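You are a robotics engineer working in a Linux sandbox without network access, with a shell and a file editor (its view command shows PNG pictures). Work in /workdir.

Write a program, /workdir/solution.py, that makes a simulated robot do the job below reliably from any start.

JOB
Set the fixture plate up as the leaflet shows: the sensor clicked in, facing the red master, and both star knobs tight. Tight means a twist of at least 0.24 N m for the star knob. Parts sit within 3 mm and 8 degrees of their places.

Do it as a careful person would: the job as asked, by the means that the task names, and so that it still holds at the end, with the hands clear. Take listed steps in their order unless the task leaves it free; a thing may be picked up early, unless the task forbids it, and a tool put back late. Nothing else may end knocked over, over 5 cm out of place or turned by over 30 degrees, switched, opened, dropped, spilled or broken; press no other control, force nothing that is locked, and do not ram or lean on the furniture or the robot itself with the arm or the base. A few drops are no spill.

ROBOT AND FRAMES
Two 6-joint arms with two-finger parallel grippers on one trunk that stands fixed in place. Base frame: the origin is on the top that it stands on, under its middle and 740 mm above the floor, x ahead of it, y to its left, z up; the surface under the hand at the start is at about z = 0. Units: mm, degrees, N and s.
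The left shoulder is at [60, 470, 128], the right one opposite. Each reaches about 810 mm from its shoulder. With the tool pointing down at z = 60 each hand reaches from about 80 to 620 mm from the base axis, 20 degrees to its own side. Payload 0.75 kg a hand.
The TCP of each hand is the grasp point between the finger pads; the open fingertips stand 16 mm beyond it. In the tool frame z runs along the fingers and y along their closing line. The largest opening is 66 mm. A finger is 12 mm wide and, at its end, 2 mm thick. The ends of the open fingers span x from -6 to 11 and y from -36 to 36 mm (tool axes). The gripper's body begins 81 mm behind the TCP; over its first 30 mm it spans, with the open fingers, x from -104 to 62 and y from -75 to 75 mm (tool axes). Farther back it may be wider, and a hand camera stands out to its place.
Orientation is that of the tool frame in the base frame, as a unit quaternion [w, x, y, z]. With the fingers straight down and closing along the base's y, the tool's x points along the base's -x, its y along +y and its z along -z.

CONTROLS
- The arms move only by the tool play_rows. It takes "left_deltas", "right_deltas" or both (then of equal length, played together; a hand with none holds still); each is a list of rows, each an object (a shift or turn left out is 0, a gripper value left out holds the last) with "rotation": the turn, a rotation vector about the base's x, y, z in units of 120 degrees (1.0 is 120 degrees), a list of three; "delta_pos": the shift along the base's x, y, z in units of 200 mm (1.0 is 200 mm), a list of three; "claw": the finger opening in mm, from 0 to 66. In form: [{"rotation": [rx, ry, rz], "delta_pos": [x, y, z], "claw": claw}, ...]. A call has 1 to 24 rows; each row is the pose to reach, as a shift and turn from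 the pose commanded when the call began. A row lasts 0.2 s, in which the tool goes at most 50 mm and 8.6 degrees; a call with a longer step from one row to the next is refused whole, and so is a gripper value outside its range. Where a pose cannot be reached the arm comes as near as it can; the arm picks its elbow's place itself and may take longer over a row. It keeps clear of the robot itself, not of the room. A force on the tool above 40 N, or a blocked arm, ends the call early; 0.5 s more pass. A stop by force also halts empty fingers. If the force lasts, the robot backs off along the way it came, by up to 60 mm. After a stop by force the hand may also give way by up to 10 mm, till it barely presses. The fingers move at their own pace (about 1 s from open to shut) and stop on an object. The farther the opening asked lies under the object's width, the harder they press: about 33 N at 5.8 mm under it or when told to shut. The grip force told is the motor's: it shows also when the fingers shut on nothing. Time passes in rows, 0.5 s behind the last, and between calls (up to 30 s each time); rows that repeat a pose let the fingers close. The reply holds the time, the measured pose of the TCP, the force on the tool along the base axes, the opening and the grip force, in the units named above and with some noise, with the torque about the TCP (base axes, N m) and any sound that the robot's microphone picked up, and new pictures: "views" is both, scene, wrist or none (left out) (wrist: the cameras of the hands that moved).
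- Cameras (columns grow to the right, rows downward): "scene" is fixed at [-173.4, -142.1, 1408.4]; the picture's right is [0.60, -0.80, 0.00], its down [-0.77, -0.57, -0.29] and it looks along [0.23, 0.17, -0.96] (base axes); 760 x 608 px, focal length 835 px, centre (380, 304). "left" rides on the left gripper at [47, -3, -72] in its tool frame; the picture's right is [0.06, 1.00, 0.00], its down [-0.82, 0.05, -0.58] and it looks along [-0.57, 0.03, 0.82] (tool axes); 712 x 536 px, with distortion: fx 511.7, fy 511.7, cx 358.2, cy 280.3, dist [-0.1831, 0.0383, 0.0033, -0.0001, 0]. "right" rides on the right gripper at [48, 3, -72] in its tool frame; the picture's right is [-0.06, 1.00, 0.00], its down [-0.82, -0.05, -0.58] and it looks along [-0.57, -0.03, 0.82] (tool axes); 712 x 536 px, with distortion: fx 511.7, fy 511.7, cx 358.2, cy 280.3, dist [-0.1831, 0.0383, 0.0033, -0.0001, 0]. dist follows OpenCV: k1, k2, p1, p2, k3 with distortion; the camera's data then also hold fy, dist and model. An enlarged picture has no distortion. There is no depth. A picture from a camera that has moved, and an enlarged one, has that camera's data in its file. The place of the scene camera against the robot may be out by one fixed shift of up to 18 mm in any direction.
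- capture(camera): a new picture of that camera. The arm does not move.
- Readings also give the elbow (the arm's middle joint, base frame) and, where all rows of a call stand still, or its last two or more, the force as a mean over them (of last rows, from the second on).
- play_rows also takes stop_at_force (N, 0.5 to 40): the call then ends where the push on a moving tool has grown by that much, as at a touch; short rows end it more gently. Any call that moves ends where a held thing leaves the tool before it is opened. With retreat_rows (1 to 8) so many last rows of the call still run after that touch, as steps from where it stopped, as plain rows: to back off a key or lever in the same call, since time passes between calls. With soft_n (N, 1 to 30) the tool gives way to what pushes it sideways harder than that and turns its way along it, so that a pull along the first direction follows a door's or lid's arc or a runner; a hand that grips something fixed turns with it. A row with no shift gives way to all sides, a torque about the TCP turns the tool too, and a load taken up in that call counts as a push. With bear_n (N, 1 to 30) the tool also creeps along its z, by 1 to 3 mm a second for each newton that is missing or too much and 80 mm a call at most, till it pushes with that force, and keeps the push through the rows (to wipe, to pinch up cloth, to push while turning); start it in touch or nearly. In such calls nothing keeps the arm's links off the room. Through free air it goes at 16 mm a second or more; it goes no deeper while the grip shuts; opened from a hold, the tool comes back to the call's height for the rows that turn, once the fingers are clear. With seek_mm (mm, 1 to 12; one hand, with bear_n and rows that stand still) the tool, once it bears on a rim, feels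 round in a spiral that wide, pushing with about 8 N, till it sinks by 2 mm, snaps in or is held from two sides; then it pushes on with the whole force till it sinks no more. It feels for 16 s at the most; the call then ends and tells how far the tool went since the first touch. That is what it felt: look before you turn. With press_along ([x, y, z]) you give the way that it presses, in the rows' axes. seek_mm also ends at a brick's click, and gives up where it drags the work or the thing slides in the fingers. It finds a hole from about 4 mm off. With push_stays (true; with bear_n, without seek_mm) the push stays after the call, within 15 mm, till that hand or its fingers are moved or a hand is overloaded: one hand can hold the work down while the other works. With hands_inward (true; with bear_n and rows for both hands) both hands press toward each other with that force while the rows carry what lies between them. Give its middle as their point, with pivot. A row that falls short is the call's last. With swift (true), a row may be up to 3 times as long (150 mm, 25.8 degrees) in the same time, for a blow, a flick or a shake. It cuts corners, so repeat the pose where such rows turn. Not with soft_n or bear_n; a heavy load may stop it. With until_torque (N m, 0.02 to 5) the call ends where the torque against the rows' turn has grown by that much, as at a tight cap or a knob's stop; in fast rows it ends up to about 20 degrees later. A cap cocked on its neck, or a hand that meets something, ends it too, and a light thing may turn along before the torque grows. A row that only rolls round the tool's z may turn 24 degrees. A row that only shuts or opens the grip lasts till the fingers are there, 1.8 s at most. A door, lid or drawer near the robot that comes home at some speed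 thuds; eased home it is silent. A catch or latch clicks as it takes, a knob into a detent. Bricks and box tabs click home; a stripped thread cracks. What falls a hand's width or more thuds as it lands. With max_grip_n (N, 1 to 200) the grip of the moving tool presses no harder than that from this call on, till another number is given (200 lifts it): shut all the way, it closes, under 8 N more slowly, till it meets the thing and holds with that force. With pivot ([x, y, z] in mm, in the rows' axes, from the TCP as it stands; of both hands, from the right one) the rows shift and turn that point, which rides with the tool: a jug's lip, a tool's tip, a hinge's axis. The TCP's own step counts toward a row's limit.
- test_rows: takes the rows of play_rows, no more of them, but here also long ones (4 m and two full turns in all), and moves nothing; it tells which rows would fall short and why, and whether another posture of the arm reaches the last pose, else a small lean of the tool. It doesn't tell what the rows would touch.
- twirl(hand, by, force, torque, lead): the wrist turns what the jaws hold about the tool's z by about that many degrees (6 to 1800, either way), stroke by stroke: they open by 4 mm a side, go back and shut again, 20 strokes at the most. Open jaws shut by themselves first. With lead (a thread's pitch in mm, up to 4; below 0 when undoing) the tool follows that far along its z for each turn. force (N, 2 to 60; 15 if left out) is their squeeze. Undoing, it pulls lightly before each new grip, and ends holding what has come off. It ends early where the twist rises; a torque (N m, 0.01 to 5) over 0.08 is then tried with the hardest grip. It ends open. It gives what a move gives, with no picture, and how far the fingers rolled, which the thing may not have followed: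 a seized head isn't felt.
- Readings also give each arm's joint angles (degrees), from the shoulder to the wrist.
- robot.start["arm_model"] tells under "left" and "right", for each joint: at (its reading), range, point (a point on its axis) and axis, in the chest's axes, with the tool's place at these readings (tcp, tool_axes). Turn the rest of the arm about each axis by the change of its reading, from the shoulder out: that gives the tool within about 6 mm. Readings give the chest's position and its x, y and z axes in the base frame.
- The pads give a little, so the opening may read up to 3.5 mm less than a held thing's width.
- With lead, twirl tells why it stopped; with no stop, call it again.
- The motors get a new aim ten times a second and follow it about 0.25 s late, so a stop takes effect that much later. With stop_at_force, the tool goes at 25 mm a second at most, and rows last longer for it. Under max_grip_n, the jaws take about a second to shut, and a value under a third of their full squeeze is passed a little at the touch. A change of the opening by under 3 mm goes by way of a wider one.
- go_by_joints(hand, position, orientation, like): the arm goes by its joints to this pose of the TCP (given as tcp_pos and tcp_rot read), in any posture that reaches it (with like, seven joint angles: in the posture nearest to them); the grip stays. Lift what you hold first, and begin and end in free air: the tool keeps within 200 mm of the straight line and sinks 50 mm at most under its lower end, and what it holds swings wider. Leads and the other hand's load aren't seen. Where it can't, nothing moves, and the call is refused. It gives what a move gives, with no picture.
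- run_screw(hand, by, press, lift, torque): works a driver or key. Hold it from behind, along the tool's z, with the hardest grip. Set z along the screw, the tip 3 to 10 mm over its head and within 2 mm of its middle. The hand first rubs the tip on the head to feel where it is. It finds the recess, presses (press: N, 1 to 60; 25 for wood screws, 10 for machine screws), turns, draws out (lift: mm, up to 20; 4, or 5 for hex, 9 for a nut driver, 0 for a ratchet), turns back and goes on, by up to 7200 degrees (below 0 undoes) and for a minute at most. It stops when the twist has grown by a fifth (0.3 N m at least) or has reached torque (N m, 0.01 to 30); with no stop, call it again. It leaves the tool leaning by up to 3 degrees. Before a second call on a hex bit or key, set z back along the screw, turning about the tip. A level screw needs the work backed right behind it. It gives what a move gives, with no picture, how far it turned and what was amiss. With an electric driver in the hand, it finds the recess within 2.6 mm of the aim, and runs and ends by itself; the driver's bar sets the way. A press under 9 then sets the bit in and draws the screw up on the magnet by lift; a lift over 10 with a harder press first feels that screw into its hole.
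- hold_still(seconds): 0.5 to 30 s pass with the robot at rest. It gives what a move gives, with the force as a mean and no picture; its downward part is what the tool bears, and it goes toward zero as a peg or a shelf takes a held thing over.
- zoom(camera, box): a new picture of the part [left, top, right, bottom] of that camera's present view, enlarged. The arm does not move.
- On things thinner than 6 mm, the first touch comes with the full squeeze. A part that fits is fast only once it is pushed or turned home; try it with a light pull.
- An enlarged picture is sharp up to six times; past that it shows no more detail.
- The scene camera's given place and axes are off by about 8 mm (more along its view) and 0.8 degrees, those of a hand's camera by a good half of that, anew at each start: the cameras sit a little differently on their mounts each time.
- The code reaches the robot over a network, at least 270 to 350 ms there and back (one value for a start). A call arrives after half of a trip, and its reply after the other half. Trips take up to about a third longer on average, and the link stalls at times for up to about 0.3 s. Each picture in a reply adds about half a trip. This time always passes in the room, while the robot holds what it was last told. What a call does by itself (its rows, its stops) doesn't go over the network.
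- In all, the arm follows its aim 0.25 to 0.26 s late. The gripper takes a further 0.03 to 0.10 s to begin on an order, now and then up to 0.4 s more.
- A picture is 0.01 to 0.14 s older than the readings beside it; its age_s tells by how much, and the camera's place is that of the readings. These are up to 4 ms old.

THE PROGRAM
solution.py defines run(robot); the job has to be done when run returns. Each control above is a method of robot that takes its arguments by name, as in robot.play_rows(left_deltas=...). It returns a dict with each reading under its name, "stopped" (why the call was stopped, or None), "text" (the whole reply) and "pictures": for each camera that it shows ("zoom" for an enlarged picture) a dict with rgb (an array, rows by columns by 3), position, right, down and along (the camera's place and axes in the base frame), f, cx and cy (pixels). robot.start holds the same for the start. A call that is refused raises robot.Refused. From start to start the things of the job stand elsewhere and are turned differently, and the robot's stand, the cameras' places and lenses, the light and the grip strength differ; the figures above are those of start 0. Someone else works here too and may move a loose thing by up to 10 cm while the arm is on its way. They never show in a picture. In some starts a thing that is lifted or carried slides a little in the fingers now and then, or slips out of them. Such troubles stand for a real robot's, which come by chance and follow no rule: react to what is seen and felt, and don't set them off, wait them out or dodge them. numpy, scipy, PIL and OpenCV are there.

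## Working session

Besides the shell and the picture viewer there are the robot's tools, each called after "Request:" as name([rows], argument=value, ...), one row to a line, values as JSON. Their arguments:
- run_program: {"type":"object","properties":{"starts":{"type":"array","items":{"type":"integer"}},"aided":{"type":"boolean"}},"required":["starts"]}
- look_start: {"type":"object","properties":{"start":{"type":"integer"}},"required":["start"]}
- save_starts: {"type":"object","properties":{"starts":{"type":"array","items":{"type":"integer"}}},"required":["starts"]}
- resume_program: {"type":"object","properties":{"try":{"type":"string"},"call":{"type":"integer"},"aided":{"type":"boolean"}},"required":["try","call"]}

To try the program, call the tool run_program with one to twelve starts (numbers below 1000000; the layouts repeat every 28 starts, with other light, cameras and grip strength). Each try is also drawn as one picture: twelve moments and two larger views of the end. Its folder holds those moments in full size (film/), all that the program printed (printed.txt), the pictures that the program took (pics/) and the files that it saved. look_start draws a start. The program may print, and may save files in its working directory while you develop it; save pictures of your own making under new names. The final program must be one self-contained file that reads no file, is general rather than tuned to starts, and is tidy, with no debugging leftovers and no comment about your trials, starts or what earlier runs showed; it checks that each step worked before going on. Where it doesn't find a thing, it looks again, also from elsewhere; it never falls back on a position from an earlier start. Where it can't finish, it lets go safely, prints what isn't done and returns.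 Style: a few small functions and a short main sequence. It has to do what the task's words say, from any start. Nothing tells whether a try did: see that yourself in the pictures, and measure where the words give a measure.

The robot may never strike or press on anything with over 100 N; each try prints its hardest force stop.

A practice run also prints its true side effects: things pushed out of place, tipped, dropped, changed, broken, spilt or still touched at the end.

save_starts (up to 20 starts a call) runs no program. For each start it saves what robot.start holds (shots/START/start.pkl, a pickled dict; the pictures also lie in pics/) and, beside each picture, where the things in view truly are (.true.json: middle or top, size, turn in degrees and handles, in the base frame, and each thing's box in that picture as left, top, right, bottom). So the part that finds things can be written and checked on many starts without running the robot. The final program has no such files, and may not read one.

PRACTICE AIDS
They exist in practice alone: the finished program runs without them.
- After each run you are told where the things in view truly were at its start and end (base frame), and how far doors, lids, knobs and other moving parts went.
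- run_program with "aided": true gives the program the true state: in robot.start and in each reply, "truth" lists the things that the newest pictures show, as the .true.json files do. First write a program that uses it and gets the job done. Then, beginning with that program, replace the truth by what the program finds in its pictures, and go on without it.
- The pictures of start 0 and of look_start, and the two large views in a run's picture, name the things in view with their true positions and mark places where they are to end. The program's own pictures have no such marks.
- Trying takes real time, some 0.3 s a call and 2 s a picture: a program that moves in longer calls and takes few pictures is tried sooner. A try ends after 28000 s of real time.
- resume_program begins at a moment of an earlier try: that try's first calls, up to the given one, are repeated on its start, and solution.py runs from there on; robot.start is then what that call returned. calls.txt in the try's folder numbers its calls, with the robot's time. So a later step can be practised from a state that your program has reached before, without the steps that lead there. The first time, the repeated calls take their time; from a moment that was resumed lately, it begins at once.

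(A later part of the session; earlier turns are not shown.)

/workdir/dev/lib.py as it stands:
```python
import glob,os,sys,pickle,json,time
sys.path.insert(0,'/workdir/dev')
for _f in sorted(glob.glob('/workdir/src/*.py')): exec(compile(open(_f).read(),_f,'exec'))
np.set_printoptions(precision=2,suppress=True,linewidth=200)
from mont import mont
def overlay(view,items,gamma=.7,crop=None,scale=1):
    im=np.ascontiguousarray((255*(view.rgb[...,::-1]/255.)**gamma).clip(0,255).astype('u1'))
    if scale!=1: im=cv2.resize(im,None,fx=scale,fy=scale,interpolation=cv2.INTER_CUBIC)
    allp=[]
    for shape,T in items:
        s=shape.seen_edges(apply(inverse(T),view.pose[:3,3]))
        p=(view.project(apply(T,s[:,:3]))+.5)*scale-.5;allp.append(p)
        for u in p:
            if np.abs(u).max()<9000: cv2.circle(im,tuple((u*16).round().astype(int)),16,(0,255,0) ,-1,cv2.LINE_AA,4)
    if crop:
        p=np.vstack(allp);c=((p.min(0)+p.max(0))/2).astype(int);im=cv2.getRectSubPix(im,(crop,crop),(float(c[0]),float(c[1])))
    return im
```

Request:
run_program(starts=[56,57,58,59,60,61,62,63,64,69,70,74])

```text
start 56: the program crashed; ended at 326 s after 125 calls; force stops 0; side effects: fx rest0 is still touched; picture: runs/022_start56/film.png
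truly, at the start (base frame, mm): rest pin middle [171.0, 34.0, 12.0], turned 150.0 degrees; rest pin middle [300.0, 328.0, 12.0], turned -37.0 degrees; rest pin middle [421.0, 122.0, 12.0], turned 123.0 degrees; heel post middle [144.0, 333.0, 27.0], turned -8.0 degrees; heel post middle [217.0, 62.0, 27.0], turned 45.0 degrees; orange corner locator middle [365.0, 232.0, 12.0], turned -130.0 degrees; blue corner locator middle [437.0, -42.0, 12.0], turned -150.0 degrees; blue corner locator middle [403.0, 315.0, 12.0], turned 99.0 degrees; blue corner locator middle [470.0, 85.0, 12.0], turned -4.0 degrees; sensor holder middle [219.0, 493.0, 14.0], turned 94.0 degrees; setting master middle [224.0, -361.0, 26.0], turned 18.0 degrees; clamp strap middle [197.0, -159.0, 6.0], turned -86.0 degrees; clamp strap middle [92.0, -111.0, 6.0], turned -46.0 degrees; part sensor middle [252.0, 430.0, 21.0], turned -165.0 degrees; star knob middle [267.0, -182.0, 13.0], turned 6.0 degrees; star knob middle [480.0, -255.0, 13.0], turned 180.0 degrees
truly, at the end (base frame, mm): rest pin middle [300.0, -43.0, 46.0], turned -136.0 degrees; rest pin middle [300.0, 328.0, 12.0], turned -37.0 degrees; rest pin middle [421.0, 122.0, 12.0], turned 123.0 degrees; heel post middle [144.0, 333.0, 27.0], turned -8.0 degrees; heel post middle [217.0, 62.0, 27.0], turned 45.0 degrees; orange corner locator middle [365.0, 232.0, 12.0], turned -130.0 degrees; blue corner locator middle [437.0, -42.0, 12.0], turned -150.0 degrees; blue corner locator middle [403.0, 315.0, 12.0], turned 99.0 degrees; blue corner locator middle [470.0, 85.0, 12.0], turned -4.0 degrees; sensor holder middle [219.0, 493.0, 14.0], turned 94.0 degrees; setting master middle [224.0, -361.0, 26.0], turned 18.0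 degrees; clamp strap middle [197.0, -159.0, 6.0], turned -86.0 degrees; clamp strap middle [92.0, -111.0, 6.0], turned -46.0 degrees; part sensor middle [252.0, 430.0, 21.0], turned -165.0 degrees; star knob middle [267.0, -182.0, 13.0], turned 6.0 degrees; star knob middle [480.0, -255.0, 13.0], turned 180.0 degrees
Traceback (most recent call last):
  File "solution.py", line 1951, in run
    try:_run(robot)
        ~~~~^^^^^^^
  File "solution.py", line 1859, in run
    set_up(room)
    ~~~~~~^^^^^^
  File "solution.py", line 1833, in set_up
    fill_a_seat(room, open_seats(room, STEPS[done]))
    ~~~~~~~~~~~^^^^^^^^^^^^^^^^^^^^^^^^^^^^^^^^^^^^^
  File "solution.py", line 1803, in fill_a_seat
    carry_out(room, move)
    ~~~~~~~~~^^^^^^^^^^^^
  File "solution.py", line 1890, in g
    r=f(*a,**k)
  File "solution.py", line 1735, in carry_out
    (start_thread if screwing else insert if move.final else put_down)(room, move)
    ~~~~~~~~~~~~~~~~~~~~~~~~~~~~~~~~~~~~~~~~~~~~~~~~~~~~~~~~~~~~~~~~~~^^^^^^^^^^^^
  File "solution.py", line 1659, in insert
    creep(arm, moved(goal, (part.kind.entry + 1.5) * UP + 0.7 * inward), tolerance=0.6)
    ~~~~~^^^^^^^^^^^^^^^^^^^^^^^^^^^^^^^^^^^^^^^^^^^^^^^^^^^^^^^^^^^^^^^^^^^^^^^^^^^^^^
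  File "solution.py", line 1891, in g
    if after:after(r,*a,**k)
             ~~~~~^^^^^^^^^^
TypeError: <lambda>() got an unexpected keyword argument 'tolerance'

start 57: the program crashed; ended at 308 s after 120 calls; force stops 0; side effects: fx rest1 is still touched; picture: runs/022_start57/film.png
truly, at the start (base frame, mm): rest pin middle [312.0, 152.0, 12.0], turned -72.0 degrees; rest pin middle [302.0, 235.0, 12.0], turned -27.0 degrees; rest pin middle [311.0, 114.0, 12.0], turned 123.0 degrees; heel post middle [176.0, 192.0, 27.0], turned -150.0 degrees; heel post middle [407.0, 317.0, 27.0], turned -117.0 degrees; orange corner locator middle [358.0, 203.0, 12.0], turned -88.0 degrees; blue corner locator middle [430.0, 171.0, 12.0], turned 92.0 degrees; blue corner locator middle [173.0, 301.0, 12.0], turned 97.0 degrees; blue corner locator middle [161.0, -57.0, 12.0], turned -136.0 degrees; sensor holder middle [250.0, 368.0, 14.0], turned 128.0 degrees; setting master middle [351.0, -465.0, 26.0], turned -40.0 degrees; clamp strap middle [249.0, -324.0, 6.0], turned -92.0 degrees; clamp strap middle [152.0, -265.0, 6.0], turned -50.0 degrees; part sensor middle [145.0, 99.0, 21.0], turned -124.0 degrees; star knob middle [194.0, -191.0, 13.0], turned -70.0 degrees; star knob middle [391.0, -249.0, 13.0], turned -28.0 degrees
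truly, at the end (base frame, mm): rest pin middle [275.0, -57.0, 45.0], turned -147.0 degrees; rest pin middle [311.0, 114.0, 12.0], turned 123.0 degrees; heel post middle [176.0, 192.0, 27.0], turned -150.0 degrees; heel post middle [407.0, 317.0, 27.0], turned -117.0 degrees; blue corner locator middle [173.0, 301.0, 12.0], turned 97.0 degrees; blue corner locator middle [161.0, -57.0, 12.0], turned -136.0 degrees; setting master middle [351.0, -465.0, 26.0], turned -40.0 degrees; clamp strap middle [249.0, -324.0, 6.0], turned -92.0 degrees; clamp strap middle [152.0, -265.0, 6.0], turned -50.0 degrees; part sensor middle [145.0, 99.0, 21.0], turned -124.0 degrees; star knob middle [194.0, -191.0, 13.0], turned -70.0 degrees; star knob middle [391.0, -249.0, 13.0], turned -28.0 degrees; pin rack middle [230.0, 190.0, 9.0], turned -90.0 degrees; leaflet middle [574.0, -130.0, 133.0], turned -89.0 degrees
Traceback (most recent call last):
  File "solution.py", line 1951, in run
    try:_run(robot)
        ~~~~^^^^^^^
  File "solution.py", line 1859, in run
    set_up(room)
    ~~~~~~^^^^^^
  File "solution.py", line 1833, in set_up
    fill_a_seat(room, open_seats(room, STEPS[done]))
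    ~~~~~~~~~~~^^^^^^^^^^^^^^^^^^^^^^^^^^^^^^^^^^^^^
  File "solution.py", line 1803, in fill_a_seat
    carry_out(room, move)
    ~~~~~~~~~^^^^^^^^^^^^
  File "solution.py", line 1890, in g
    r=f(*a,**k)
  File "solution.py", line 1735, in carry_out
    (start_thread if screwing else insert if move.final else put_down)(room, move)
    ~~~~~~~~~~~~~~~~~~~~~~~~~~~~~~~~~~~~~~~~~~~~~~~~~~~~~~~~~~~~~~~~~~^^^^^^^^^^^^
  File "solution.py", line 1659, in insert
    creep(arm, moved(goal, (part.kind.entry + 1.5) * UP + 0.7 * inward), tolerance=0.6)
    ~~~~~^^^^^^^^^^^^^^^^^^^^^^^^^^^^^^^^^^^^^^^^^^^^^^^^^^^^^^^^^^^^^^^^^^^^^^^^^^^^^^
  File "solution.py", line 1891, in g
    if after:after(r,*a,**k)
             ~~~~~^^^^^^^^^^
TypeError: <lambda>() got an unexpected keyword argument 'tolerance'

start 58: the program crashed; ended at 330 s after 126 calls; force stops 0; side effects: fx rest0 is still touched; picture: runs/022_start58/film.png
truly, at the start (base frame, mm): rest pin middle [214.0, 24.0, 12.0], turned 87.0 degrees; rest pin middle [276.0, 403.0, 12.0], turned 21.0 degrees; rest pin middle [314.0, 355.0, 12.0], turned 103.0 degrees; heel post middle [342.0, 424.0, 27.0], turned 159.0 degrees; heel post middle [395.0, 217.0, 27.0], turned 71.0 degrees; orange corner locator middle [109.0, 360.0, 12.0], turned 180.0 degrees; blue corner locator middle [80.0, 211.0, 12.0], turned 129.0 degrees; blue corner locator middle [110.0, 28.0, 12.0], turned -149.0 degrees; blue corner locator middle [405.0, 359.0, 12.0], turned 54.0 degrees; sensor holder middle [441.0, 256.0, 14.0], turned 179.0 degrees; setting master middle [68.0, -308.0, 26.0], turned 0.0 degrees; clamp strap middle [164.0, -207.0, 6.0], turned -142.0 degrees; clamp strap middle [445.0, -348.0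, 6.0], turned -90.0 degrees; part sensor middle [427.0, -44.0, 21.0], turned -132.0 degrees; star knob middle [361.0, -179.0, 13.0], turned -130.0 degrees; star knob middle [413.0, 64.0, 13.0], turned 169.0 degrees
truly, at the end (base frame, mm): rest pin middle [300.0, -43.0, 46.0], turned 163.0 degrees; rest pin middle [276.0, 403.0, 12.0], turned 21.0 degrees; rest pin middle [314.0, 355.0, 12.0], turned 103.0 degrees; heel post middle [342.0, 424.0, 27.0], turned 159.0 degrees; heel post middle [395.0, 217.0, 27.0], turned 71.0 degrees; orange corner locator middle [109.0, 360.0, 12.0], turned 180.0 degrees; blue corner locator middle [80.0, 211.0, 12.0], turned 129.0 degrees; blue corner locator middle [110.0, 28.0, 12.0], turned -149.0 degrees; blue corner locator middle [405.0, 359.0, 12.0], turned 54.0 degrees; sensor holder middle [441.0, 256.0, 14.0], turned 179.0 degrees; setting master middle [68.0, -308.0, 26.0], turned 0.0 degrees; clamp strap middle [164.0, -207.0, 6.0], turned -142.0 degrees; clamp strap middle [445.0, -348.0, 6.0], turned -90.0 degrees; part sensor middle [427.0, -44.0, 21.0], turned -132.0 degrees; star knob middle [413.0, 64.0, 13.0], turned 169.0 degrees; leaflet middle [592.0, 54.0, 133.0], turned -86.0 degrees
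Traceback (most recent call last):
  File "solution.py", line 1951, in run
    try:_run(robot)
        ~~~~^^^^^^^
  File "solution.py", line 1859, in run
    set_up(room)
    ~~~~~~^^^^^^
  File "solution.py", line 1833, in set_up
    fill_a_seat(room, open_seats(room, STEPS[done]))
    ~~~~~~~~~~~^^^^^^^^^^^^^^^^^^^^^^^^^^^^^^^^^^^^^
  File "solution.py", line 1803, in fill_a_seat
    carry_out(room, move)
    ~~~~~~~~~^^^^^^^^^^^^
  File "solution.py", line 1890, in g
    r=f(*a,**k)
  File "solution.py", line 1735, in carry_out
    (start_thread if screwing else insert if move.final else put_down)(room, move)
    ~~~~~~~~~~~~~~~~~~~~~~~~~~~~~~~~~~~~~~~~~~~~~~~~~~~~~~~~~~~~~~~~~~^^^^^^^^^^^^
  File "solution.py", line 1659, in insert
    creep(arm, moved(goal, (part.kind.entry + 1.5) * UP + 0.7 * inward), tolerance=0.6)
    ~~~~~^^^^^^^^^^^^^^^^^^^^^^^^^^^^^^^^^^^^^^^^^^^^^^^^^^^^^^^^^^^^^^^^^^^^^^^^^^^^^^
  File "solution.py", line 1891, in g
    if after:after(r,*a,**k)
             ~~~~~^^^^^^^^^^
TypeError: <lambda>() got an unexpected keyword argument 'tolerance'

start 59: the program crashed; ended at 302 s after 121 calls; force stops 0; side effects: fx rest2 is still touched; picture: runs/022_start59/film.png
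truly, at the start (base frame, mm): rest pin middle [409.0, 198.0, 12.0], turned -130.0 degrees; rest pin middle [153.0, 55.0, 12.0], turned -104.0 degrees; heel post middle [242.0, 211.0, 12.0], turned 7.0 degrees; heel post middle [205.0, 112.0, 27.0], turned 118.0 degrees; orange corner locator middle [105.0, 78.0, 12.0], turned -142.0 degrees; blue corner locator middle [459.0, 5.0, 12.0], turned 124.0 degrees; blue corner locator middle [343.0, 323.0, 12.0], turned 137.0 degrees; blue corner locator middle [405.0, 483.0, 12.0], turned 119.0 degrees; sensor holder middle [76.0, 325.0, 14.0], turned -33.0 degrees; setting master middle [523.0, -201.0, 26.0], turned 144.0 degrees; clamp strap middle [268.0, -131.0, 6.0], turned 6.0 degrees; clamp strap middle [223.0, -319.0, 6.0], turned -96.0 degrees; part sensor middle [294.0, 210.0, 21.0], turned -95.0 degrees; star knob middle [394.0, -151.0, 13.0], turned 51.0 degrees; star knob middle [26.0, -238.0, 13.0], turned -101.0 degrees; pin rack middle [241.0, 339.0, 9.0], turned -87.0 degrees
truly, at the end (base frame, mm): rest pin middle [409.0, 198.0, 12.0], turned -130.0 degrees; rest pin middle [192.0, 488.0, 12.0], turned -101.0 degrees; rest pin middle [299.0, 7.0, 44.0], turned -29.0 degrees; heel post middle [242.0, 211.0, 12.0], turned 7.0 degrees; heel post middle [205.0, 112.0, 27.0], turned 118.0 degrees; orange corner locator middle [105.0, 78.0, 12.0], turned -142.0 degrees; blue corner locator middle [459.0, 5.0, 12.0], turned 124.0 degrees; blue corner locator middle [343.0, 323.0, 12.0], turned 137.0 degrees; blue corner locator middle [405.0, 483.0, 12.0], turned 119.0 degrees; sensor holder middle [76.0, 325.0, 14.0], turned -33.0 degrees; setting master middle [523.0, -201.0, 26.0], turned 144.0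 degrees; clamp strap middle [268.0, -131.0, 6.0], turned 6.0 degrees; clamp strap middle [223.0, -319.0, 6.0], turned -96.0 degrees; part sensor middle [294.0, 210.0, 21.0], turned -95.0 degrees; star knob middle [394.0, -151.0, 13.0], turned 51.0 degrees; star knob middle [26.0, -238.0, 13.0], turned -101.0 degrees
Traceback (most recent call last):
  File "solution.py", line 1951, in run
    try:_run(robot)
        ~~~~^^^^^^^
  File "solution.py", line 1859, in run
    set_up(room)
    ~~~~~~^^^^^^
  File "solution.py", line 1833, in set_up
    fill_a_seat(room, open_seats(room, STEPS[done]))
    ~~~~~~~~~~~^^^^^^^^^^^^^^^^^^^^^^^^^^^^^^^^^^^^^
  File "solution.py", line 1803, in fill_a_seat
    carry_out(room, move)
    ~~~~~~~~~^^^^^^^^^^^^
  File "solution.py", line 1890, in g
    r=f(*a,**k)
  File "solution.py", line 1735, in carry_out
    (start_thread if screwing else insert if move.final else put_down)(room, move)
    ~~~~~~~~~~~~~~~~~~~~~~~~~~~~~~~~~~~~~~~~~~~~~~~~~~~~~~~~~~~~~~~~~~^^^^^^^^^^^^
  File "solution.py", line 1659, in insert
    creep(arm, moved(goal, (part.kind.entry + 1.5) * UP + 0.7 * inward), tolerance=0.6)
    ~~~~~^^^^^^^^^^^^^^^^^^^^^^^^^^^^^^^^^^^^^^^^^^^^^^^^^^^^^^^^^^^^^^^^^^^^^^^^^^^^^^
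  File "solution.py", line 1891, in g
    if after:after(r,*a,**k)
             ~~~~~^^^^^^^^^^
TypeError: <lambda>() got an unexpected keyword argument 'tolerance'

start 60: the program crashed; ended at 323 s after 127 calls; force stops 0; side effects: fx rest2 is still touched; picture: runs/022_start60/film.png
truly, at the start (base frame, mm): rest pin middle [267.0, 114.0, 12.0], turned 128.0 degrees; rest pin middle [76.0, -30.0, 12.0], turned 32.0 degrees; rest pin middle [166.0, -63.0, 12.0], turned 66.0 degrees; heel post middle [45.0, 251.0, 27.0], turned 55.0 degrees; heel post middle [29.0, 116.0, 27.0], turned -128.0 degrees; orange corner locator middle [140.0, 87.0, 12.0], turned -129.0 degrees; blue corner locator middle [254.0, 255.0, 12.0], turned 117.0 degrees; blue corner locator middle [345.0, 345.0, 12.0], turned -9.0 degrees; blue corner locator middle [250.0, 188.0, 12.0], turned -174.0 degrees; sensor holder middle [385.0, 196.0, 14.0], turned 97.0 degrees; setting master middle [367.0, -376.0, 26.0], turned -61.0 degrees; clamp strap middle [103.0, -160.0, 6.0], turned -105.0 degrees; clamp strap middle [377.0, -193.0, 6.0], turned -115.0 degrees; part sensor middle [469.0, 292.0, 21.0], turned 115.0 degrees; star knob middle [-5.0, -186.0, 13.0], turned 156.0 degrees; star knob middle [218.0, -407.0, 13.0], turned 150.0 degrees
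truly, at the end (base frame, mm): rest pin middle [267.0, 114.0, 12.0], turned 128.0 degrees; rest pin middle [76.0, -30.0, 12.0], turned 32.0 degrees; rest pin middle [250.0, -92.0, 44.0], turned 139.0 degrees; heel post middle [45.0, 251.0, 27.0], turned 55.0 degrees; heel post middle [29.0, 116.0, 27.0], turned -128.0 degrees; orange corner locator middle [140.0, 87.0, 12.0], turned -129.0 degrees; blue corner locator middle [254.0, 255.0, 12.0], turned 117.0 degrees; blue corner locator middle [345.0, 345.0, 12.0], turned -9.0 degrees; blue corner locator middle [250.0, 188.0, 12.0], turned -174.0 degrees; sensor holder middle [385.0, 196.0, 14.0], turned 97.0 degrees; setting master middle [367.0, -376.0, 26.0], turned -61.0 degrees; clamp strap middle [103.0, -160.0, 6.0], turned -105.0 degrees; clamp strap middle [377.0, -193.0, 6.0], turned -115.0 degrees; part sensor middle [469.0, 292.0, 21.0], turned 115.0 degrees; star knob middle [-5.0, -186.0, 13.0], turned 156.0 degrees; star knob middle [218.0, -407.0, 13.0], turned 150.0 degrees
Traceback (most recent call last):
  File "solution.py", line 1951, in run
    try:_run(robot)
        ~~~~^^^^^^^
  File "solution.py", line 1859, in run
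    set_up(room)
    ~~~~~~^^^^^^
  File "solution.py", line 1833, in set_up
    fill_a_seat(room, open_seats(room, STEPS[done]))
    ~~~~~~~~~~~^^^^^^^^^^^^^^^^^^^^^^^^^^^^^^^^^^^^^
  File "solution.py", line 1803, in fill_a_seat
    carry_out(room, move)
    ~~~~~~~~~^^^^^^^^^^^^
  File "solution.py", line 1890, in g
    r=f(*a,**k)
  File "solution.py", line 1735, in carry_out
    (start_thread if screwing else insert if move.final else put_down)(room, move)
    ~~~~~~~~~~~~~~~~~~~~~~~~~~~~~~~~~~~~~~~~~~~~~~~~~~~~~~~~~~~~~~~~~~^^^^^^^^^^^^
  File "solution.py", line 1659, in insert
    creep(arm, moved(goal, (part.kind.entry + 1.5) * UP + 0.7 * inward), tolerance=0.6)
    ~~~~~^^^^^^^^^^^^^^^^^^^^^^^^^^^^^^^^^^^^^^^^^^^^^^^^^^^^^^^^^^^^^^^^^^^^^^^^^^^^^^
  File "solution.py", line 1891, in g
    if after:after(r,*a,**k)
             ~~~~~^^^^^^^^^^
TypeError: <lambda>() got an unexpected keyword argument 'tolerance'

start 61: the program crashed; ended at 348 s after 135 calls; force stops 0; side effects: fx rest1 is still touched; picture: runs/022_start61/film.png
truly, at the start (base frame, mm): rest pin middle [290.0, 129.0, 12.0], turned -8.0 degrees; rest pin middle [426.0, 76.0, 12.0], turned 77.0 degrees; rest pin middle [167.0, -116.0, 12.0], turned -100.0 degrees; heel post middle [222.0, 71.0, 13.0], turned 50.0 degrees; heel post middle [282.0, 286.0, 27.0], turned 65.0 degrees; orange corner locator middle [150.0, -3.0, 12.0], turned -35.0 degrees; blue corner locator middle [422.0, -107.0, 12.0], turned 69.0 degrees; blue corner locator middle [420.0, 152.0, 12.0], turned -8.0 degrees; blue corner locator middle [435.0, 22.0, 12.0], turned 165.0 degrees; sensor holder middle [124.0, 340.0, 14.0], turned -95.0 degrees; setting master middle [410.0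, -331.0, 26.0], turned -28.0 degrees; clamp strap middle [245.0, -474.0, 6.0], turned -29.0 degrees; clamp strap middle [275.0, -300.0, 6.0], turned 152.0 degrees; part sensor middle [304.0, 93.0, 21.0], turned -91.0 degrees; star knob middle [176.0, -335.0, 13.0], turned 34.0 degrees; star knob middle [117.0, -169.0, 13.0], turned 174.0 degrees
truly, at the end (base frame, mm): rest pin middle [290.0, 129.0, 12.0], turned -8.0 degrees; rest pin middle [276.0, -56.0, 46.0], turned -43.0 degrees; rest pin middle [181.0, -217.0, 8.0], turned -172.0 degrees; heel post middle [222.0, 71.0, 13.0], turned 50.0 degrees; heel post middle [282.0, 286.0, 27.0], turned 65.0 degrees; orange corner locator middle [150.0, -3.0, 12.0], turned -35.0 degrees; blue corner locator middle [422.0, -107.0, 12.0], turned 69.0 degrees; blue corner locator middle [420.0, 152.0, 12.0], turned -8.0 degrees; blue corner locator middle [435.0, 22.0, 12.0], turned 165.0 degrees; sensor holder middle [124.0, 340.0, 14.0], turned -95.0 degrees; setting master middle [410.0, -331.0, 26.0], turned -28.0 degrees; clamp strap middle [245.0, -474.0, 6.0], turned -29.0 degrees; clamp strap middle [275.0, -300.0, 6.0], turned 152.0 degrees; part sensor middle [304.0, 93.0, 21.0], turned -91.0 degrees; star knob middle [176.0, -335.0, 13.0], turned 34.0 degrees; star knob middle [117.0, -169.0, 13.0], turned 174.0 degrees
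Step 1: the rest pin is not seen where it was.
Traceback (most recent call last):
  File "solution.py", line 1951, in run
    try:_run(robot)
        ~~~~^^^^^^^
  File "solution.py", line 1859, in run
    set_up(room)
    ~~~~~~^^^^^^
  File "solution.py", line 1833, in set_up
    fill_a_seat(room, open_seats(room, STEPS[done]))
    ~~~~~~~~~~~^^^^^^^^^^^^^^^^^^^^^^^^^^^^^^^^^^^^^
  File "solution.py", line 1803, in fill_a_seat
    carry_out(room, move)
    ~~~~~~~~~^^^^^^^^^^^^
  File "solution.py", line 1890, in g
    r=f(*a,**k)
  File "solution.py", line 1735, in carry_out
    (start_thread if screwing else insert if move.final else put_down)(room, move)
    ~~~~~~~~~~~~~~~~~~~~~~~~~~~~~~~~~~~~~~~~~~~~~~~~~~~~~~~~~~~~~~~~~~^^^^^^^^^^^^
  File "solution.py", line 1659, in insert
    creep(arm, moved(goal, (part.kind.entry + 1.5) * UP + 0.7 * inward), tolerance=0.6)
    ~~~~~^^^^^^^^^^^^^^^^^^^^^^^^^^^^^^^^^^^^^^^^^^^^^^^^^^^^^^^^^^^^^^^^^^^^^^^^^^^^^^
  File "solution.py", line 1891, in g
    if after:after(r,*a,**k)
             ~~~~~^^^^^^^^^^
TypeError: <lambda>() got an unexpected keyword argument 'tolerance'

start 62: the program crashed; ended at 327 s after 126 calls; force stops 0; side effects: fx rest0 is still touched; picture: runs/022_start62/film.png
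truly, at the start (base frame, mm): rest pin middle [219.0, 68.0, 12.0], turned 57.0 degrees; rest pin middle [399.0, 307.0, 12.0], turned -60.0 degrees; rest pin middle [457.0, 289.0, 12.0], turned 112.0 degrees; heel post middle [73.0, 98.0, 27.0], turned -15.0 degrees; heel post middle [277.0, 149.0, 27.0], turned 142.0 degrees; orange corner locator middle [236.0, 439.0, 12.0], turned -156.0 degrees; blue corner locator middle [207.0, 148.0, 12.0], turned -171.0 degrees; blue corner locator middle [386.0, 216.0, 12.0], turned 84.0 degrees; blue corner locator middle [467.0, 93.0, 12.0], turned -166.0 degrees; sensor holder middle [361.0, 415.0, 14.0], turned 69.0 degrees; setting master middle [410.0, -266.0, 26.0], turned -69.0 degrees; clamp strap middle [418.0, -145.0, 6.0], turned -132.0 degrees; clamp strap middle [279.0, -327.0, 6.0], turned 68.0 degrees; part sensor middle [405.0, 43.0, 21.0], turned 51.0 degrees; star knob middle [164.0, 91.0, 13.0], turned 108.0 degrees; star knob middle [409.0, -61.0, 13.0], turned 68.0 degrees
truly, at the end (base frame, mm): rest pin middle [299.0, -42.0, 46.0], turned 133.0 degrees; rest pin middle [399.0, 307.0, 12.0], turned -60.0 degrees; rest pin middle [457.0, 289.0, 12.0], turned 112.0 degrees; heel post middle [73.0, 98.0, 27.0], turned -15.0 degrees; heel post middle [277.0, 149.0, 27.0], turned 142.0 degrees; orange corner locator middle [236.0, 439.0, 12.0], turned -156.0 degrees; blue corner locator middle [207.0, 148.0, 12.0], turned -171.0 degrees; blue corner locator middle [386.0, 216.0, 12.0], turned 84.0 degrees; blue corner locator middle [467.0, 93.0, 12.0], turned -166.0 degrees; sensor holder middle [361.0, 415.0, 14.0], turned 69.0 degrees; setting master middle [410.0, -266.0, 26.0], turned -69.0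 degrees; clamp strap middle [418.0, -145.0, 6.0], turned -132.0 degrees; star knob middle [164.0, 91.0, 13.0], turned 108.0 degrees; star knob middle [409.0, -61.0, 13.0], turned 68.0 degrees; leaflet middle [607.0, -21.0, 133.0], turned -92.0 degrees; pin rack middle [230.0, 290.0, 9.0], turned -90.0 degrees
Traceback (most recent call last):
  File "solution.py", line 1951, in run
    try:_run(robot)
        ~~~~^^^^^^^
  File "solution.py", line 1859, in run
    set_up(room)
    ~~~~~~^^^^^^
  File "solution.py", line 1833, in set_up
    fill_a_seat(room, open_seats(room, STEPS[done]))
    ~~~~~~~~~~~^^^^^^^^^^^^^^^^^^^^^^^^^^^^^^^^^^^^^
  File "solution.py", line 1803, in fill_a_seat
    carry_out(room, move)
    ~~~~~~~~~^^^^^^^^^^^^
  File "solution.py", line 1890, in g
    r=f(*a,**k)
  File "solution.py", line 1735, in carry_out
    (start_thread if screwing else insert if move.final else put_down)(room, move)
    ~~~~~~~~~~~~~~~~~~~~~~~~~~~~~~~~~~~~~~~~~~~~~~~~~~~~~~~~~~~~~~~~~~^^^^^^^^^^^^
  File "solution.py", line 1659, in insert
    creep(arm, moved(goal, (part.kind.entry + 1.5) * UP + 0.7 * inward), tolerance=0.6)
    ~~~~~^^^^^^^^^^^^^^^^^^^^^^^^^^^^^^^^^^^^^^^^^^^^^^^^^^^^^^^^^^^^^^^^^^^^^^^^^^^^^^
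  File "solution.py", line 1891, in g
    if after:after(r,*a,**k)
             ~~~~~^^^^^^^^^^
TypeError: <lambda>() got an unexpected keyword argument 'tolerance'

start 63: the program crashed; ended at 337 s after 126 calls; force stops 0; side effects: fx rest0 is still touched; picture: runs/022_start63/film.png
truly, at the start (base frame, mm): rest pin middle [430.0, 320.0, 12.0], turned 154.0 degrees; rest pin middle [268.0, 187.0, 12.0], turned 15.0 degrees; rest pin middle [355.0, 448.0, 12.0], turned 172.0 degrees; heel post middle [216.0, 65.0, 27.0], turned 180.0 degrees; heel post middle [209.0, 144.0, 27.0], turned 160.0 degrees; orange corner locator middle [130.0, 122.0, 12.0], turned -48.0 degrees; blue corner locator middle [129.0, 27.0, 12.0], turned 97.0 degrees; blue corner locator middle [274.0, 433.0, 12.0], turned -61.0 degrees; blue corner locator middle [155.0, 267.0, 12.0], turned -144.0 degrees; sensor holder middle [320.0, 343.0, 14.0], turned -157.0 degrees; setting master middle [478.0, -282.0, 26.0], turned -76.0 degrees; clamp strap middle [114.0, -263.0, 6.0], turned -173.0 degrees; clamp strap middle [432.0, 95.0, 6.0], turned 51.0 degrees; part sensor middle [211.0, -12.0, 21.0], turned 132.0 degrees; star knob middle [198.0, -312.0, 13.0], turned -137.0 degrees; star knob middle [298.0, -248.0, 13.0], turned 88.0 degrees
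truly, at the end (base frame, mm): rest pin middle [324.0, 43.0, 46.0], turned 67.0 degrees; rest pin middle [268.0, 187.0, 12.0], turned 15.0 degrees; rest pin middle [355.0, 448.0, 12.0], turned 172.0 degrees; heel post middle [216.0, 65.0, 27.0], turned 180.0 degrees; heel post middle [209.0, 144.0, 27.0], turned 160.0 degrees; orange corner locator middle [130.0, 122.0, 12.0], turned -48.0 degrees; blue corner locator middle [129.0, 27.0, 12.0], turned 97.0 degrees; blue corner locator middle [155.0, 267.0, 12.0], turned -144.0 degrees; sensor holder middle [320.0, 343.0, 14.0], turned -157.0 degrees; setting master middle [478.0, -282.0, 26.0], turned -76.0 degrees; clamp strap middle [114.0, -263.0, 6.0], turned -173.0 degrees; clamp strap middle [432.0, 95.0, 6.0], turned 51.0 degrees; part sensor middle [211.0, -12.0, 21.0], turned 132.0 degrees; star knob middle [198.0, -312.0, 13.0], turned -137.0 degrees; star knob middle [298.0, -248.0, 13.0], turned 88.0 degrees; leaflet middle [582.0, 76.0, 133.0], turned -91.0 degrees
Traceback (most recent call last):
  File "solution.py", line 1951, in run
    try:_run(robot)
        ~~~~^^^^^^^
  File "solution.py", line 1859, in run
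    set_up(room)
    ~~~~~~^^^^^^
  File "solution.py", line 1833, in set_up
    fill_a_seat(room, open_seats(room, STEPS[done]))
    ~~~~~~~~~~~^^^^^^^^^^^^^^^^^^^^^^^^^^^^^^^^^^^^^
  File "solution.py", line 1803, in fill_a_seat
    carry_out(room, move)
    ~~~~~~~~~^^^^^^^^^^^^
  File "solution.py", line 1890, in g
    r=f(*a,**k)
  File "solution.py", line 1735, in carry_out
    (start_thread if screwing else insert if move.final else put_down)(room, move)
    ~~~~~~~~~~~~~~~~~~~~~~~~~~~~~~~~~~~~~~~~~~~~~~~~~~~~~~~~~~~~~~~~~~^^^^^^^^^^^^
  File "solution.py", line 1659, in insert
    creep(arm, moved(goal, (part.kind.entry + 1.5) * UP + 0.7 * inward), tolerance=0.6)
    ~~~~~^^^^^^^^^^^^^^^^^^^^^^^^^^^^^^^^^^^^^^^^^^^^^^^^^^^^^^^^^^^^^^^^^^^^^^^^^^^^^^
  File "solution.py", line 1891, in g
    if after:after(r,*a,**k)
             ~~~~~^^^^^^^^^^
TypeError: <lambda>() got an unexpected keyword argument 'tolerance'

start 64: the program crashed; ended at 329 s after 134 calls; force stops 0; side effects: fx rest2 is still touched; picture: runs/022_start64/film.png
truly, at the start (base frame, mm): rest pin middle [326.0, 75.0, 12.0], turned -138.0 degrees; rest pin middle [219.0, -40.0, 12.0], turned 137.0 degrees; rest pin middle [257.0, 59.0, 12.0], turned -140.0 degrees; heel post middle [345.0, 237.0, 27.0], turned -93.0 degrees; heel post middle [181.0, 314.0, 27.0], turned 168.0 degrees; orange corner locator middle [73.0, 144.0, 12.0], turned 124.0 degrees; blue corner locator middle [184.0, 41.0, 12.0], turned -154.0 degrees; blue corner locator middle [400.0, 389.0, 12.0], turned 113.0 degrees; blue corner locator middle [559.0, 173.0, 12.0], turned -17.0 degrees; sensor holder middle [390.0, 59.0, 14.0], turned 16.0 degrees; setting master middle [402.0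, -458.0, 26.0], turned 127.0 degrees; clamp strap middle [144.0, -221.0, 6.0], turned -83.0 degrees; clamp strap middle [103.0, -65.0, 6.0], turned -10.0 degrees; part sensor middle [124.0, 65.0, 21.0], turned 136.0 degrees; star knob middle [265.0, -406.0, 13.0], turned -157.0 degrees; star knob middle [182.0, -563.0, 13.0], turned -114.0 degrees
truly, at the end (base frame, mm): rest pin middle [326.0, 75.0, 12.0], turned -138.0 degrees; rest pin middle [219.0, -40.0, 12.0], turned 137.0 degrees; rest pin middle [298.0, -142.0, 44.0], turned 89.0 degrees; heel post middle [345.0, 237.0, 27.0], turned -93.0 degrees; heel post middle [181.0, 314.0, 27.0], turned 168.0 degrees; orange corner locator middle [73.0, 144.0, 12.0], turned 124.0 degrees; blue corner locator middle [184.0, 41.0, 12.0], turned -154.0 degrees; blue corner locator middle [400.0, 389.0, 12.0], turned 113.0 degrees; blue corner locator middle [559.0, 173.0, 12.0], turned -17.0 degrees; sensor holder middle [390.0, 59.0, 14.0], turned 16.0 degrees; setting master middle [402.0, -458.0, 26.0], turned 127.0 degrees; clamp strap middle [144.0, -221.0, 6.0], turned -83.0 degrees; clamp strap middle [103.0, -65.0, 6.0], turned -10.0 degrees; part sensor middle [124.0, 65.0, 21.0], turned 136.0 degrees; star knob middle [182.0, -563.0, 13.0], turned -114.0 degrees; leaflet middle [591.0, -164.0, 133.0], turned -90.0 degrees
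Traceback (most recent call last):
  File "solution.py", line 1951, in run
    try:_run(robot)
        ~~~~^^^^^^^
  File "solution.py", line 1859, in run
    set_up(room)
    ~~~~~~^^^^^^
  File "solution.py", line 1833, in set_up
    fill_a_seat(room, open_seats(room, STEPS[done]))
    ~~~~~~~~~~~^^^^^^^^^^^^^^^^^^^^^^^^^^^^^^^^^^^^^
  File "solution.py", line 1803, in fill_a_seat
    carry_out(room, move)
    ~~~~~~~~~^^^^^^^^^^^^
  File "solution.py", line 1890, in g
    r=f(*a,**k)
  File "solution.py", line 1735, in carry_out
    (start_thread if screwing else insert if move.final else put_down)(room, move)
    ~~~~~~~~~~~~~~~~~~~~~~~~~~~~~~~~~~~~~~~~~~~~~~~~~~~~~~~~~~~~~~~~~~^^^^^^^^^^^^
  File "solution.py", line 1659, in insert
    creep(arm, moved(goal, (part.kind.entry + 1.5) * UP + 0.7 * inward), tolerance=0.6)
    ~~~~~^^^^^^^^^^^^^^^^^^^^^^^^^^^^^^^^^^^^^^^^^^^^^^^^^^^^^^^^^^^^^^^^^^^^^^^^^^^^^^
  File "solution.py", line 1891, in g
    if after:after(r,*a,**k)
             ~~~~~^^^^^^^^^^
TypeError: <lambda>() got an unexpected keyword argument 'tolerance'

start 69: the program crashed; ended at 308 s after 128 calls; force stops 0; side effects: fx rest1 is still touched; picture: runs/022_start69/film.png
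truly, at the start (base frame, mm): rest pin middle [377.0, 44.0, 12.0], turned -36.0 degrees; rest pin middle [193.0, 16.0, 12.0], turned 99.0 degrees; rest pin middle [395.0, 201.0, 12.0], turned -17.0 degrees; heel post middle [197.0, -52.0, 9.0], turned -124.0 degrees; heel post middle [64.0, 58.0, 27.0], turned 169.0 degrees; orange corner locator middle [304.0, 232.0, 12.0], turned 78.0 degrees; blue corner locator middle [281.0, 342.0, 12.0], turned -155.0 degrees; blue corner locator middle [105.0, 222.0, 12.0], turned -168.0 degrees; blue corner locator middle [127.0, 362.0, 12.0], turned -132.0 degrees; sensor holder middle [450.0, 208.0, 14.0], turned -154.0 degrees; setting master middle [409.0, -464.0, 26.0], turned 151.0 degrees; clamp strap middle [182.0, -289.0, 6.0], turned -57.0 degrees; clamp strap middle [203.0, -143.0, 6.0], turned 85.0 degrees; part sensor middle [149.0, -67.0, 7.0], turned 108.0 degrees; star knob middle [287.0, -251.0, 13.0], turned -44.0 degrees; star knob middle [452.0, -155.0, 13.0], turned 149.0 degrees
truly, at the end (base frame, mm): rest pin middle [377.0, 44.0, 12.0], turned -36.0 degrees; rest pin middle [299.0, -143.0, 43.0], turned 176.0 degrees; rest pin middle [395.0, 201.0, 12.0], turned -17.0 degrees; heel post middle [197.0, -52.0, 9.0], turned -124.0 degrees; heel post middle [64.0, 58.0, 27.0], turned 169.0 degrees; orange corner locator middle [304.0, 232.0, 12.0], turned 78.0 degrees; blue corner locator middle [281.0, 342.0, 12.0], turned -155.0 degrees; blue corner locator middle [105.0, 222.0, 12.0], turned -168.0 degrees; blue corner locator middle [127.0, 362.0, 12.0], turned -132.0 degrees; sensor holder middle [450.0, 208.0, 14.0], turned -154.0 degrees; setting master middle [409.0, -464.0, 26.0],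 turned 151.0 degrees; clamp strap middle [182.0, -289.0, 6.0], turned -57.0 degrees; clamp strap middle [203.0, -143.0, 6.0], turned 85.0 degrees; part sensor middle [149.0, -67.0, 7.0], turned 108.0 degrees; star knob middle [287.0, -251.0, 13.0], turned -44.0 degrees; star knob middle [452.0, -155.0, 13.0], turned 149.0 degrees
Traceback (most recent call last):
  File "solution.py", line 1951, in run
    try:_run(robot)
        ~~~~^^^^^^^
  File "solution.py", line 1859, in run
    set_up(room)
    ~~~~~~^^^^^^
  File "solution.py", line 1833, in set_up
    fill_a_seat(room, open_seats(room, STEPS[done]))
    ~~~~~~~~~~~^^^^^^^^^^^^^^^^^^^^^^^^^^^^^^^^^^^^^
  File "solution.py", line 1803, in fill_a_seat
    carry_out(room, move)
    ~~~~~~~~~^^^^^^^^^^^^
  File "solution.py", line 1890, in g
    r=f(*a,**k)
  File "solution.py", line 1735, in carry_out
    (start_thread if screwing else insert if move.final else put_down)(room, move)
    ~~~~~~~~~~~~~~~~~~~~~~~~~~~~~~~~~~~~~~~~~~~~~~~~~~~~~~~~~~~~~~~~~~^^^^^^^^^^^^
  File "solution.py", line 1659, in insert
    creep(arm, moved(goal, (part.kind.entry + 1.5) * UP + 0.7 * inward), tolerance=0.6)
    ~~~~~^^^^^^^^^^^^^^^^^^^^^^^^^^^^^^^^^^^^^^^^^^^^^^^^^^^^^^^^^^^^^^^^^^^^^^^^^^^^^^
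  File "solution.py", line 1891, in g
    if after:after(r,*a,**k)
             ~~~~~^^^^^^^^^^
TypeError: <lambda>() got an unexpected keyword argument 'tolerance'

start 70: the program crashed; ended at 324 s after 124 calls; force stops 0; side effects: fx rest2 is still touched; picture: runs/022_start70/film.png
truly, at the start (base frame, mm): rest pin middle [428.0, 12.0, 12.0], turned 153.0 degrees; rest pin middle [392.0, 299.0, 12.0], turned -129.0 degrees; rest pin middle [287.0, 165.0, 12.0], turned 94.0 degrees; heel post middle [118.0, 175.0, 27.0], turned -84.0 degrees; heel post middle [185.0, 40.0, 27.0], turned 132.0 degrees; orange corner locator middle [419.0, 128.0, 12.0], turned 89.0 degrees; blue corner locator middle [419.0, 339.0, 12.0], turned 93.0 degrees; blue corner locator middle [249.0, 491.0, 12.0], turned 81.0 degrees; blue corner locator middle [463.0, 225.0, 12.0], turned -56.0 degrees; sensor holder middle [346.0, 492.0, 14.0], turned 162.0 degrees; setting master middle [428.0, -367.0, 26.0], turned 48.0 degrees; clamp strap middle [267.0, -177.0, 6.0], turned 147.0 degrees; clamp strap middle [274.0, -279.0, 6.0], turned 45.0 degrees; part sensor middle [463.0, 54.0, 21.0], turned -93.0 degrees; star knob middle [150.0, -15.0, 13.0], turned 134.0 degrees; star knob middle [236.0, -386.0, 13.0], turned -91.0 degrees
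truly, at the end (base frame, mm): rest pin middle [428.0, 12.0, 12.0], turned 153.0 degrees; rest pin middle [392.0, 299.0, 12.0], turned -129.0 degrees; rest pin middle [323.0, 43.0, 45.0], turned 3.0 degrees; heel post middle [118.0, 175.0, 27.0], turned -84.0 degrees; heel post middle [185.0, 40.0, 27.0], turned 132.0 degrees; blue corner locator middle [419.0, 339.0, 12.0], turned 93.0 degrees; blue corner locator middle [463.0, 225.0, 12.0], turned -56.0 degrees; sensor holder middle [346.0, 492.0, 14.0], turned 162.0 degrees; setting master middle [428.0, -367.0, 26.0], turned 48.0 degrees; clamp strap middle [267.0, -177.0, 6.0], turned 147.0 degrees; clamp strap middle [274.0, -279.0, 6.0], turned 45.0 degrees; star knob middle [150.0, -15.0, 13.0], turned 134.0 degrees; star knob middle [236.0, -386.0, 13.0], turned -91.0 degrees; pin rack middle [320.0, 309.0, 9.0], turned -111.0 degrees; leaflet middle [611.0, -70.0, 133.0], turned -89.0 degrees
Traceback (most recent call last):
  File "solution.py", line 1951, in run
    try:_run(robot)
        ~~~~^^^^^^^
  File "solution.py", line 1859, in run
    set_up(room)
    ~~~~~~^^^^^^
  File "solution.py", line 1833, in set_up
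    fill_a_seat(room, open_seats(room, STEPS[done]))
    ~~~~~~~~~~~^^^^^^^^^^^^^^^^^^^^^^^^^^^^^^^^^^^^^
  File "solution.py", line 1803, in fill_a_seat
    carry_out(room, move)
    ~~~~~~~~~^^^^^^^^^^^^
  File "solution.py", line 1890, in g
    r=f(*a,**k)
  File "solution.py", line 1735, in carry_out
    (start_thread if screwing else insert if move.final else put_down)(room, move)
    ~~~~~~~~~~~~~~~~~~~~~~~~~~~~~~~~~~~~~~~~~~~~~~~~~~~~~~~~~~~~~~~~~~^^^^^^^^^^^^
  File "solution.py", line 1659, in insert
    creep(arm, moved(goal, (part.kind.entry + 1.5) * UP + 0.7 * inward), tolerance=0.6)
    ~~~~~^^^^^^^^^^^^^^^^^^^^^^^^^^^^^^^^^^^^^^^^^^^^^^^^^^^^^^^^^^^^^^^^^^^^^^^^^^^^^^
  File "solution.py", line 1891, in g
    if after:after(r,*a,**k)
             ~~~~~^^^^^^^^^^
TypeError: <lambda>() got an unexpected keyword argument 'tolerance'

start 74: the program crashed; ended at 337 s after 126 calls; force stops 0; side effects: fx rest1 is still touched; picture: runs/022_start74/film.png
truly, at the start (base frame, mm): rest pin middle [119.0, 283.0, 12.0], turned -114.0 degrees; rest pin middle [248.0, 265.0, 12.0], turned 138.0 degrees; rest pin middle [316.0, 236.0, 12.0], turned -44.0 degrees; heel post middle [72.0, 166.0, 27.0], turned -147.0 degrees; heel post middle [473.0, 312.0, 27.0], turned -35.0 degrees; orange corner locator middle [460.0, 424.0, 12.0], turned -11.0 degrees; blue corner locator middle [132.0, -60.0, 12.0], turned -49.0 degrees; blue corner locator middle [226.0, 545.0, 12.0], turned -69.0 degrees; blue corner locator middle [332.0, 255.0, 12.0], turned -32.0 degrees; sensor holder middle [275.0, 319.0, 14.0], turned -5.0 degrees; setting master middle [286.0, -330.0, 26.0], turned -23.0 degrees; clamp strap middle [352.0, -11.0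, 6.0], turned -97.0 degrees; clamp strap middle [368.0, 98.0, 6.0], turned -50.0 degrees; part sensor middle [268.0, 457.0, 21.0], turned 3.0 degrees; star knob middle [28.0, -279.0, 13.0], turned 22.0 degrees; star knob middle [158.0, -166.0, 13.0], turned -116.0 degrees
truly, at the end (base frame, mm): rest pin middle [119.0, 283.0, 12.0], turned -114.0 degrees; rest pin middle [250.0, 9.0, 46.0], turned -149.0 degrees; rest pin middle [316.0, 236.0, 12.0], turned -44.0 degrees; heel post middle [72.0, 166.0, 27.0], turned -147.0 degrees; heel post middle [473.0, 312.0, 27.0], turned -35.0 degrees; orange corner locator middle [460.0, 424.0, 12.0], turned -11.0 degrees; blue corner locator middle [132.0, -60.0, 12.0], turned -49.0 degrees; blue corner locator middle [226.0, 545.0, 12.0], turned -69.0 degrees; blue corner locator middle [332.0, 255.0, 12.0], turned -32.0 degrees; sensor holder middle [275.0, 319.0, 14.0], turned -5.0 degrees; setting master middle [286.0, -330.0, 26.0], turned -23.0 degrees; clamp strap middle [352.0, -11.0, 6.0], turned -97.0 degrees; clamp strap middle [368.0, 98.0, 6.0], turned -50.0 degrees; part sensor middle [268.0, 457.0, 21.0], turned 3.0 degrees; star knob middle [28.0, -279.0, 13.0], turned 22.0 degrees; star knob middle [158.0, -166.0, 13.0], turned -116.0 degrees
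Traceback (most recent call last):
  File "solution.py", line 1951, in run
    try:_run(robot)
        ~~~~^^^^^^^
  File "solution.py", line 1859, in run
    set_up(room)
    ~~~~~~^^^^^^
  File "solution.py", line 1833, in set_up
    fill_a_seat(room, open_seats(room, STEPS[done]))
    ~~~~~~~~~~~^^^^^^^^^^^^^^^^^^^^^^^^^^^^^^^^^^^^^
  File "solution.py", line 1803, in fill_a_seat
    carry_out(room, move)
    ~~~~~~~~~^^^^^^^^^^^^
  File "solution.py", line 1890, in g
    r=f(*a,**k)
  File "solution.py", line 1735, in carry_out
    (start_thread if screwing else insert if move.final else put_down)(room, move)
    ~~~~~~~~~~~~~~~~~~~~~~~~~~~~~~~~~~~~~~~~~~~~~~~~~~~~~~~~~~~~~~~~~~^^^^^^^^^^^^
  File "solution.py", line 1659, in insert
    creep(arm, moved(goal, (part.kind.entry + 1.5) * UP + 0.7 * inward), tolerance=0.6)
    ~~~~~^^^^^^^^^^^^^^^^^^^^^^^^^^^^^^^^^^^^^^^^^^^^^^^^^^^^^^^^^^^^^^^^^^^^^^^^^^^^^^
  File "solution.py", line 1891, in g
    if after:after(r,*a,**k)
             ~~~~~^^^^^^^^^^
TypeError: <lambda>() got an unexpected keyword argument 'tolerance'
```

```bash
cd /workdir && tail -qn1 runs/022_*/log.txt && cat dev/fake.py dev/t_play.py | head -80; ls runs/022_start56; cat dev/truth.py
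```

```text
end 326 s sim 125 calls 703 s real 91 cpu
end 308 s sim 120 calls 523 s real 64 cpu
end 330 s sim 126 calls 696 s real 73 cpu
end 302 s sim 120 calls 685 s real 81 cpu
end 323 s sim 127 calls 656 s real 72 cpu
end 347 s sim 135 calls 685 s real 76 cpu
end 326 s sim 126 calls 693 s real 81 cpu
end 337 s sim 126 calls 671 s real 74 cpu
end 329 s sim 134 calls 686 s real 73 cpu
end 308 s sim 128 calls 674 s real 75 cpu
end 324 s sim 124 calls 666 s real 73 cpu
end 337 s sim 126 calls 639 s real 65 cpu
exec(open('/workdir/dev/lib.py').read())
class Fake:
    def __init__(s,start): s.start=start
    def test_rows(s,**k): return dict(text='')
def load(run):
    D=pickle.load(open(f'/workdir/runs/{run}/views.pkl','rb'));room=Room(Fake(D['start']));room.plate=D['plate']
    for a,e in zip(room.arms,D['errors']):a.errors=e
    V=[]
    for d in D['views']:
        v=View(dict(rgb=cv2.imdecode(d['jpg'],1),f=d['f'],cx=d['centre'][0]+.5,cy=d['centre'][1]+.5),None);v.border=cv2.imdecode(d['border'],0)
        v.arm=room.arms[HANDS.index(d['hand'])];v.joints=d['joints'];v.opening=d['opening'];V.append(place_view(v))
    return room,V
exec(open('dev/truth.py').read())
room,V=load('016_start0');a=room.arms[0];f='runs/016_start0/s.pkl'
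if not os.path.exists(f):
    S=[]
    for v in V:
        ft=fit_edges(PLATE,room.plate,[v],[4,4,4,1,1,1],(14,10,6,4,3,2,1.5,1.5))
        if ft.score>.45:
            pts=apply(ft.pose,LANDMARKS);loc=apply(inverse(v.pose),pts);S.append((v.joints,loc[:,:2]/loc[:,2:],v.shows(v.project(pts))))
    pickle.dump(S,open(f,'wb'))
q,seen,shown=map(np.array,zip(*pickle.load(open(f,'rb'))));n=len(NO_ERRORS);print(len(q))
def torques(q,c):
    el,wr,tool=chain(np.zeros(3),q);com=apply(tool,np.array([[c[0],c[1],-110.]]))[:,0]
    ay=el[:,:3,1];w5=(wr@turn('z',q[:,3]))[:,:3,1];g=-UP
    def t(ax,at,ms):return sum(m*(np.cross(p-at,g)*ax).sum(1) for m,p in ms)/90
    E,W=el[:,:3,3],wr[:,:3,3];G=[(1,com)];F=G+[(.9,(E+W)/2+.2*(W-E))];U=F+[(1.1,E*.6)]
    return np.c_[t(ay,0,U)/10,t(ay,E,F)/5,t(wr[:,:3,2],W,G),t(w5,W,G),t(tool[:,:3,2],W,G)*9]
def res(x,mode,flat=True):
    pl=shift(x[0],x[1],32)@turn('z',x[2]);e=x[3:3+n];f=x[3+n:];d=np.zeros_like(q);t=torques(q,f[10:12]*10)
    if mode&1:d[:,1:]+=f[:5]*(t-t.mean(0))
    if mode&2:d[:,1:]+=f[5:10]*np.tanh(t/(.1*np.exp(f[12:17])))
    loc=apply(inverse(a.camera(q+d,e))@pl,LANDMARKS);r=1000*(loc[...,:2]/loc[...,2:]-seen)*shown[...,None]
    return np.r_[r.ravel(),e/ERROR_SPREAD,f] if flat else np.sqrt((r**2).sum((1,2))/shown.sum(1)/2)
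x0=np.r_[room.plate[:2,3],heading(room.plate),a.errors,np.zeros(17)]
for mode in range(4):
    x=least_squares(res,x0,args=(mode,),loss='soft_l1',max_nfev=40).x;r=res(x,mode,False)
    print(mode,np.sqrt((r**2).mean()).round(2),np.sort(r)[[len(r)//2,-8,-4,-2,-1]],x[3+n:])
    if mode in(0,3):
        t=torques(q,x[3+n:][10:12]*10);print(x[3:3+n])
        for i in np.argsort(-r)[:8]:print('   ',r[i].round(1),q[i].round(),t[i])
calls.txt
film
film.png
log.txt
pics
printed.txt
s01.pkl
solution.py
v001.pkl
v001.png
v002.pkl
v002.png
v003.pkl
v003.png
v004.pkl
v004.png
views.pkl
exec(open('/workdir/dev/fake.py').read())
KINDS={'rest pin':PIN,'heel post':POST,'orange corner locator':ORANGE,'blue corner locator':BLUE,'sensor holder':HOLDER,'part sensor':SENSOR,'setting master':MASTER,'clamp strap':STRAP,'star knob':KNOB,'pin rack':RACK}
YAW0={HOLDER:90,SENSOR:90,MASTER:90}
def truth(start):
    out={}
    for s in(start%28,start%28+28):
      for cam in('scene','left','right'):
        f=f'/workdir/shots/{s}/pics/000_{cam}.true.json'
        if os.path.exists(f):
            for t in json.load(open(f))['things']:out[(t['name'],round(t['centre'][0]/4),round(t['centre'][1]/4))]=t
    return list(out.values())
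def loadcal(run):
    D=pickle.load(open(f'/workdir/runs/{run}/views.pkl','rb'))
    if len(D['errors'][0])<len(NO_ERRORS):
        D['errors']=[np.r_[e,0,0] for e in D['errors']];pickle.dump(D,open(f'/workdir/runs/{run}/views.pkl','wb'))
        room,V=load(run);c=Calibration(room);c.guess=np.r_[room.plate[:2,3],heading(room.plate),D['errors'][0],D['errors'][1]];so=c.solve;c.solve=lambda:0
        for v in V[:24]:c.add(v)
        so();D['errors']=[a.errors for a in room.arms];D['plate']=room.plate;pickle.dump(D,open(f'/workdir/runs/{run}/views.pkl','wb'))
    return load(run)
RUNS=['013_start5','013_start13','014_start0','014_start3','014_start7','014_start30','014_start37','014_start42']
PAL=np.array([(60,0,60),(110,150,190),(0,230,255),(0,120,255),(0,0,220),(0,200,0),(255,80,0),(20,20,20),(255,255,255)],'u1')
def prep(run):
    room,V=loadcal(run)
    for a in room.arms:a.wood=wood_chroma([v for v in V if v.arm is a],table_cells(room))
    return room,V
```

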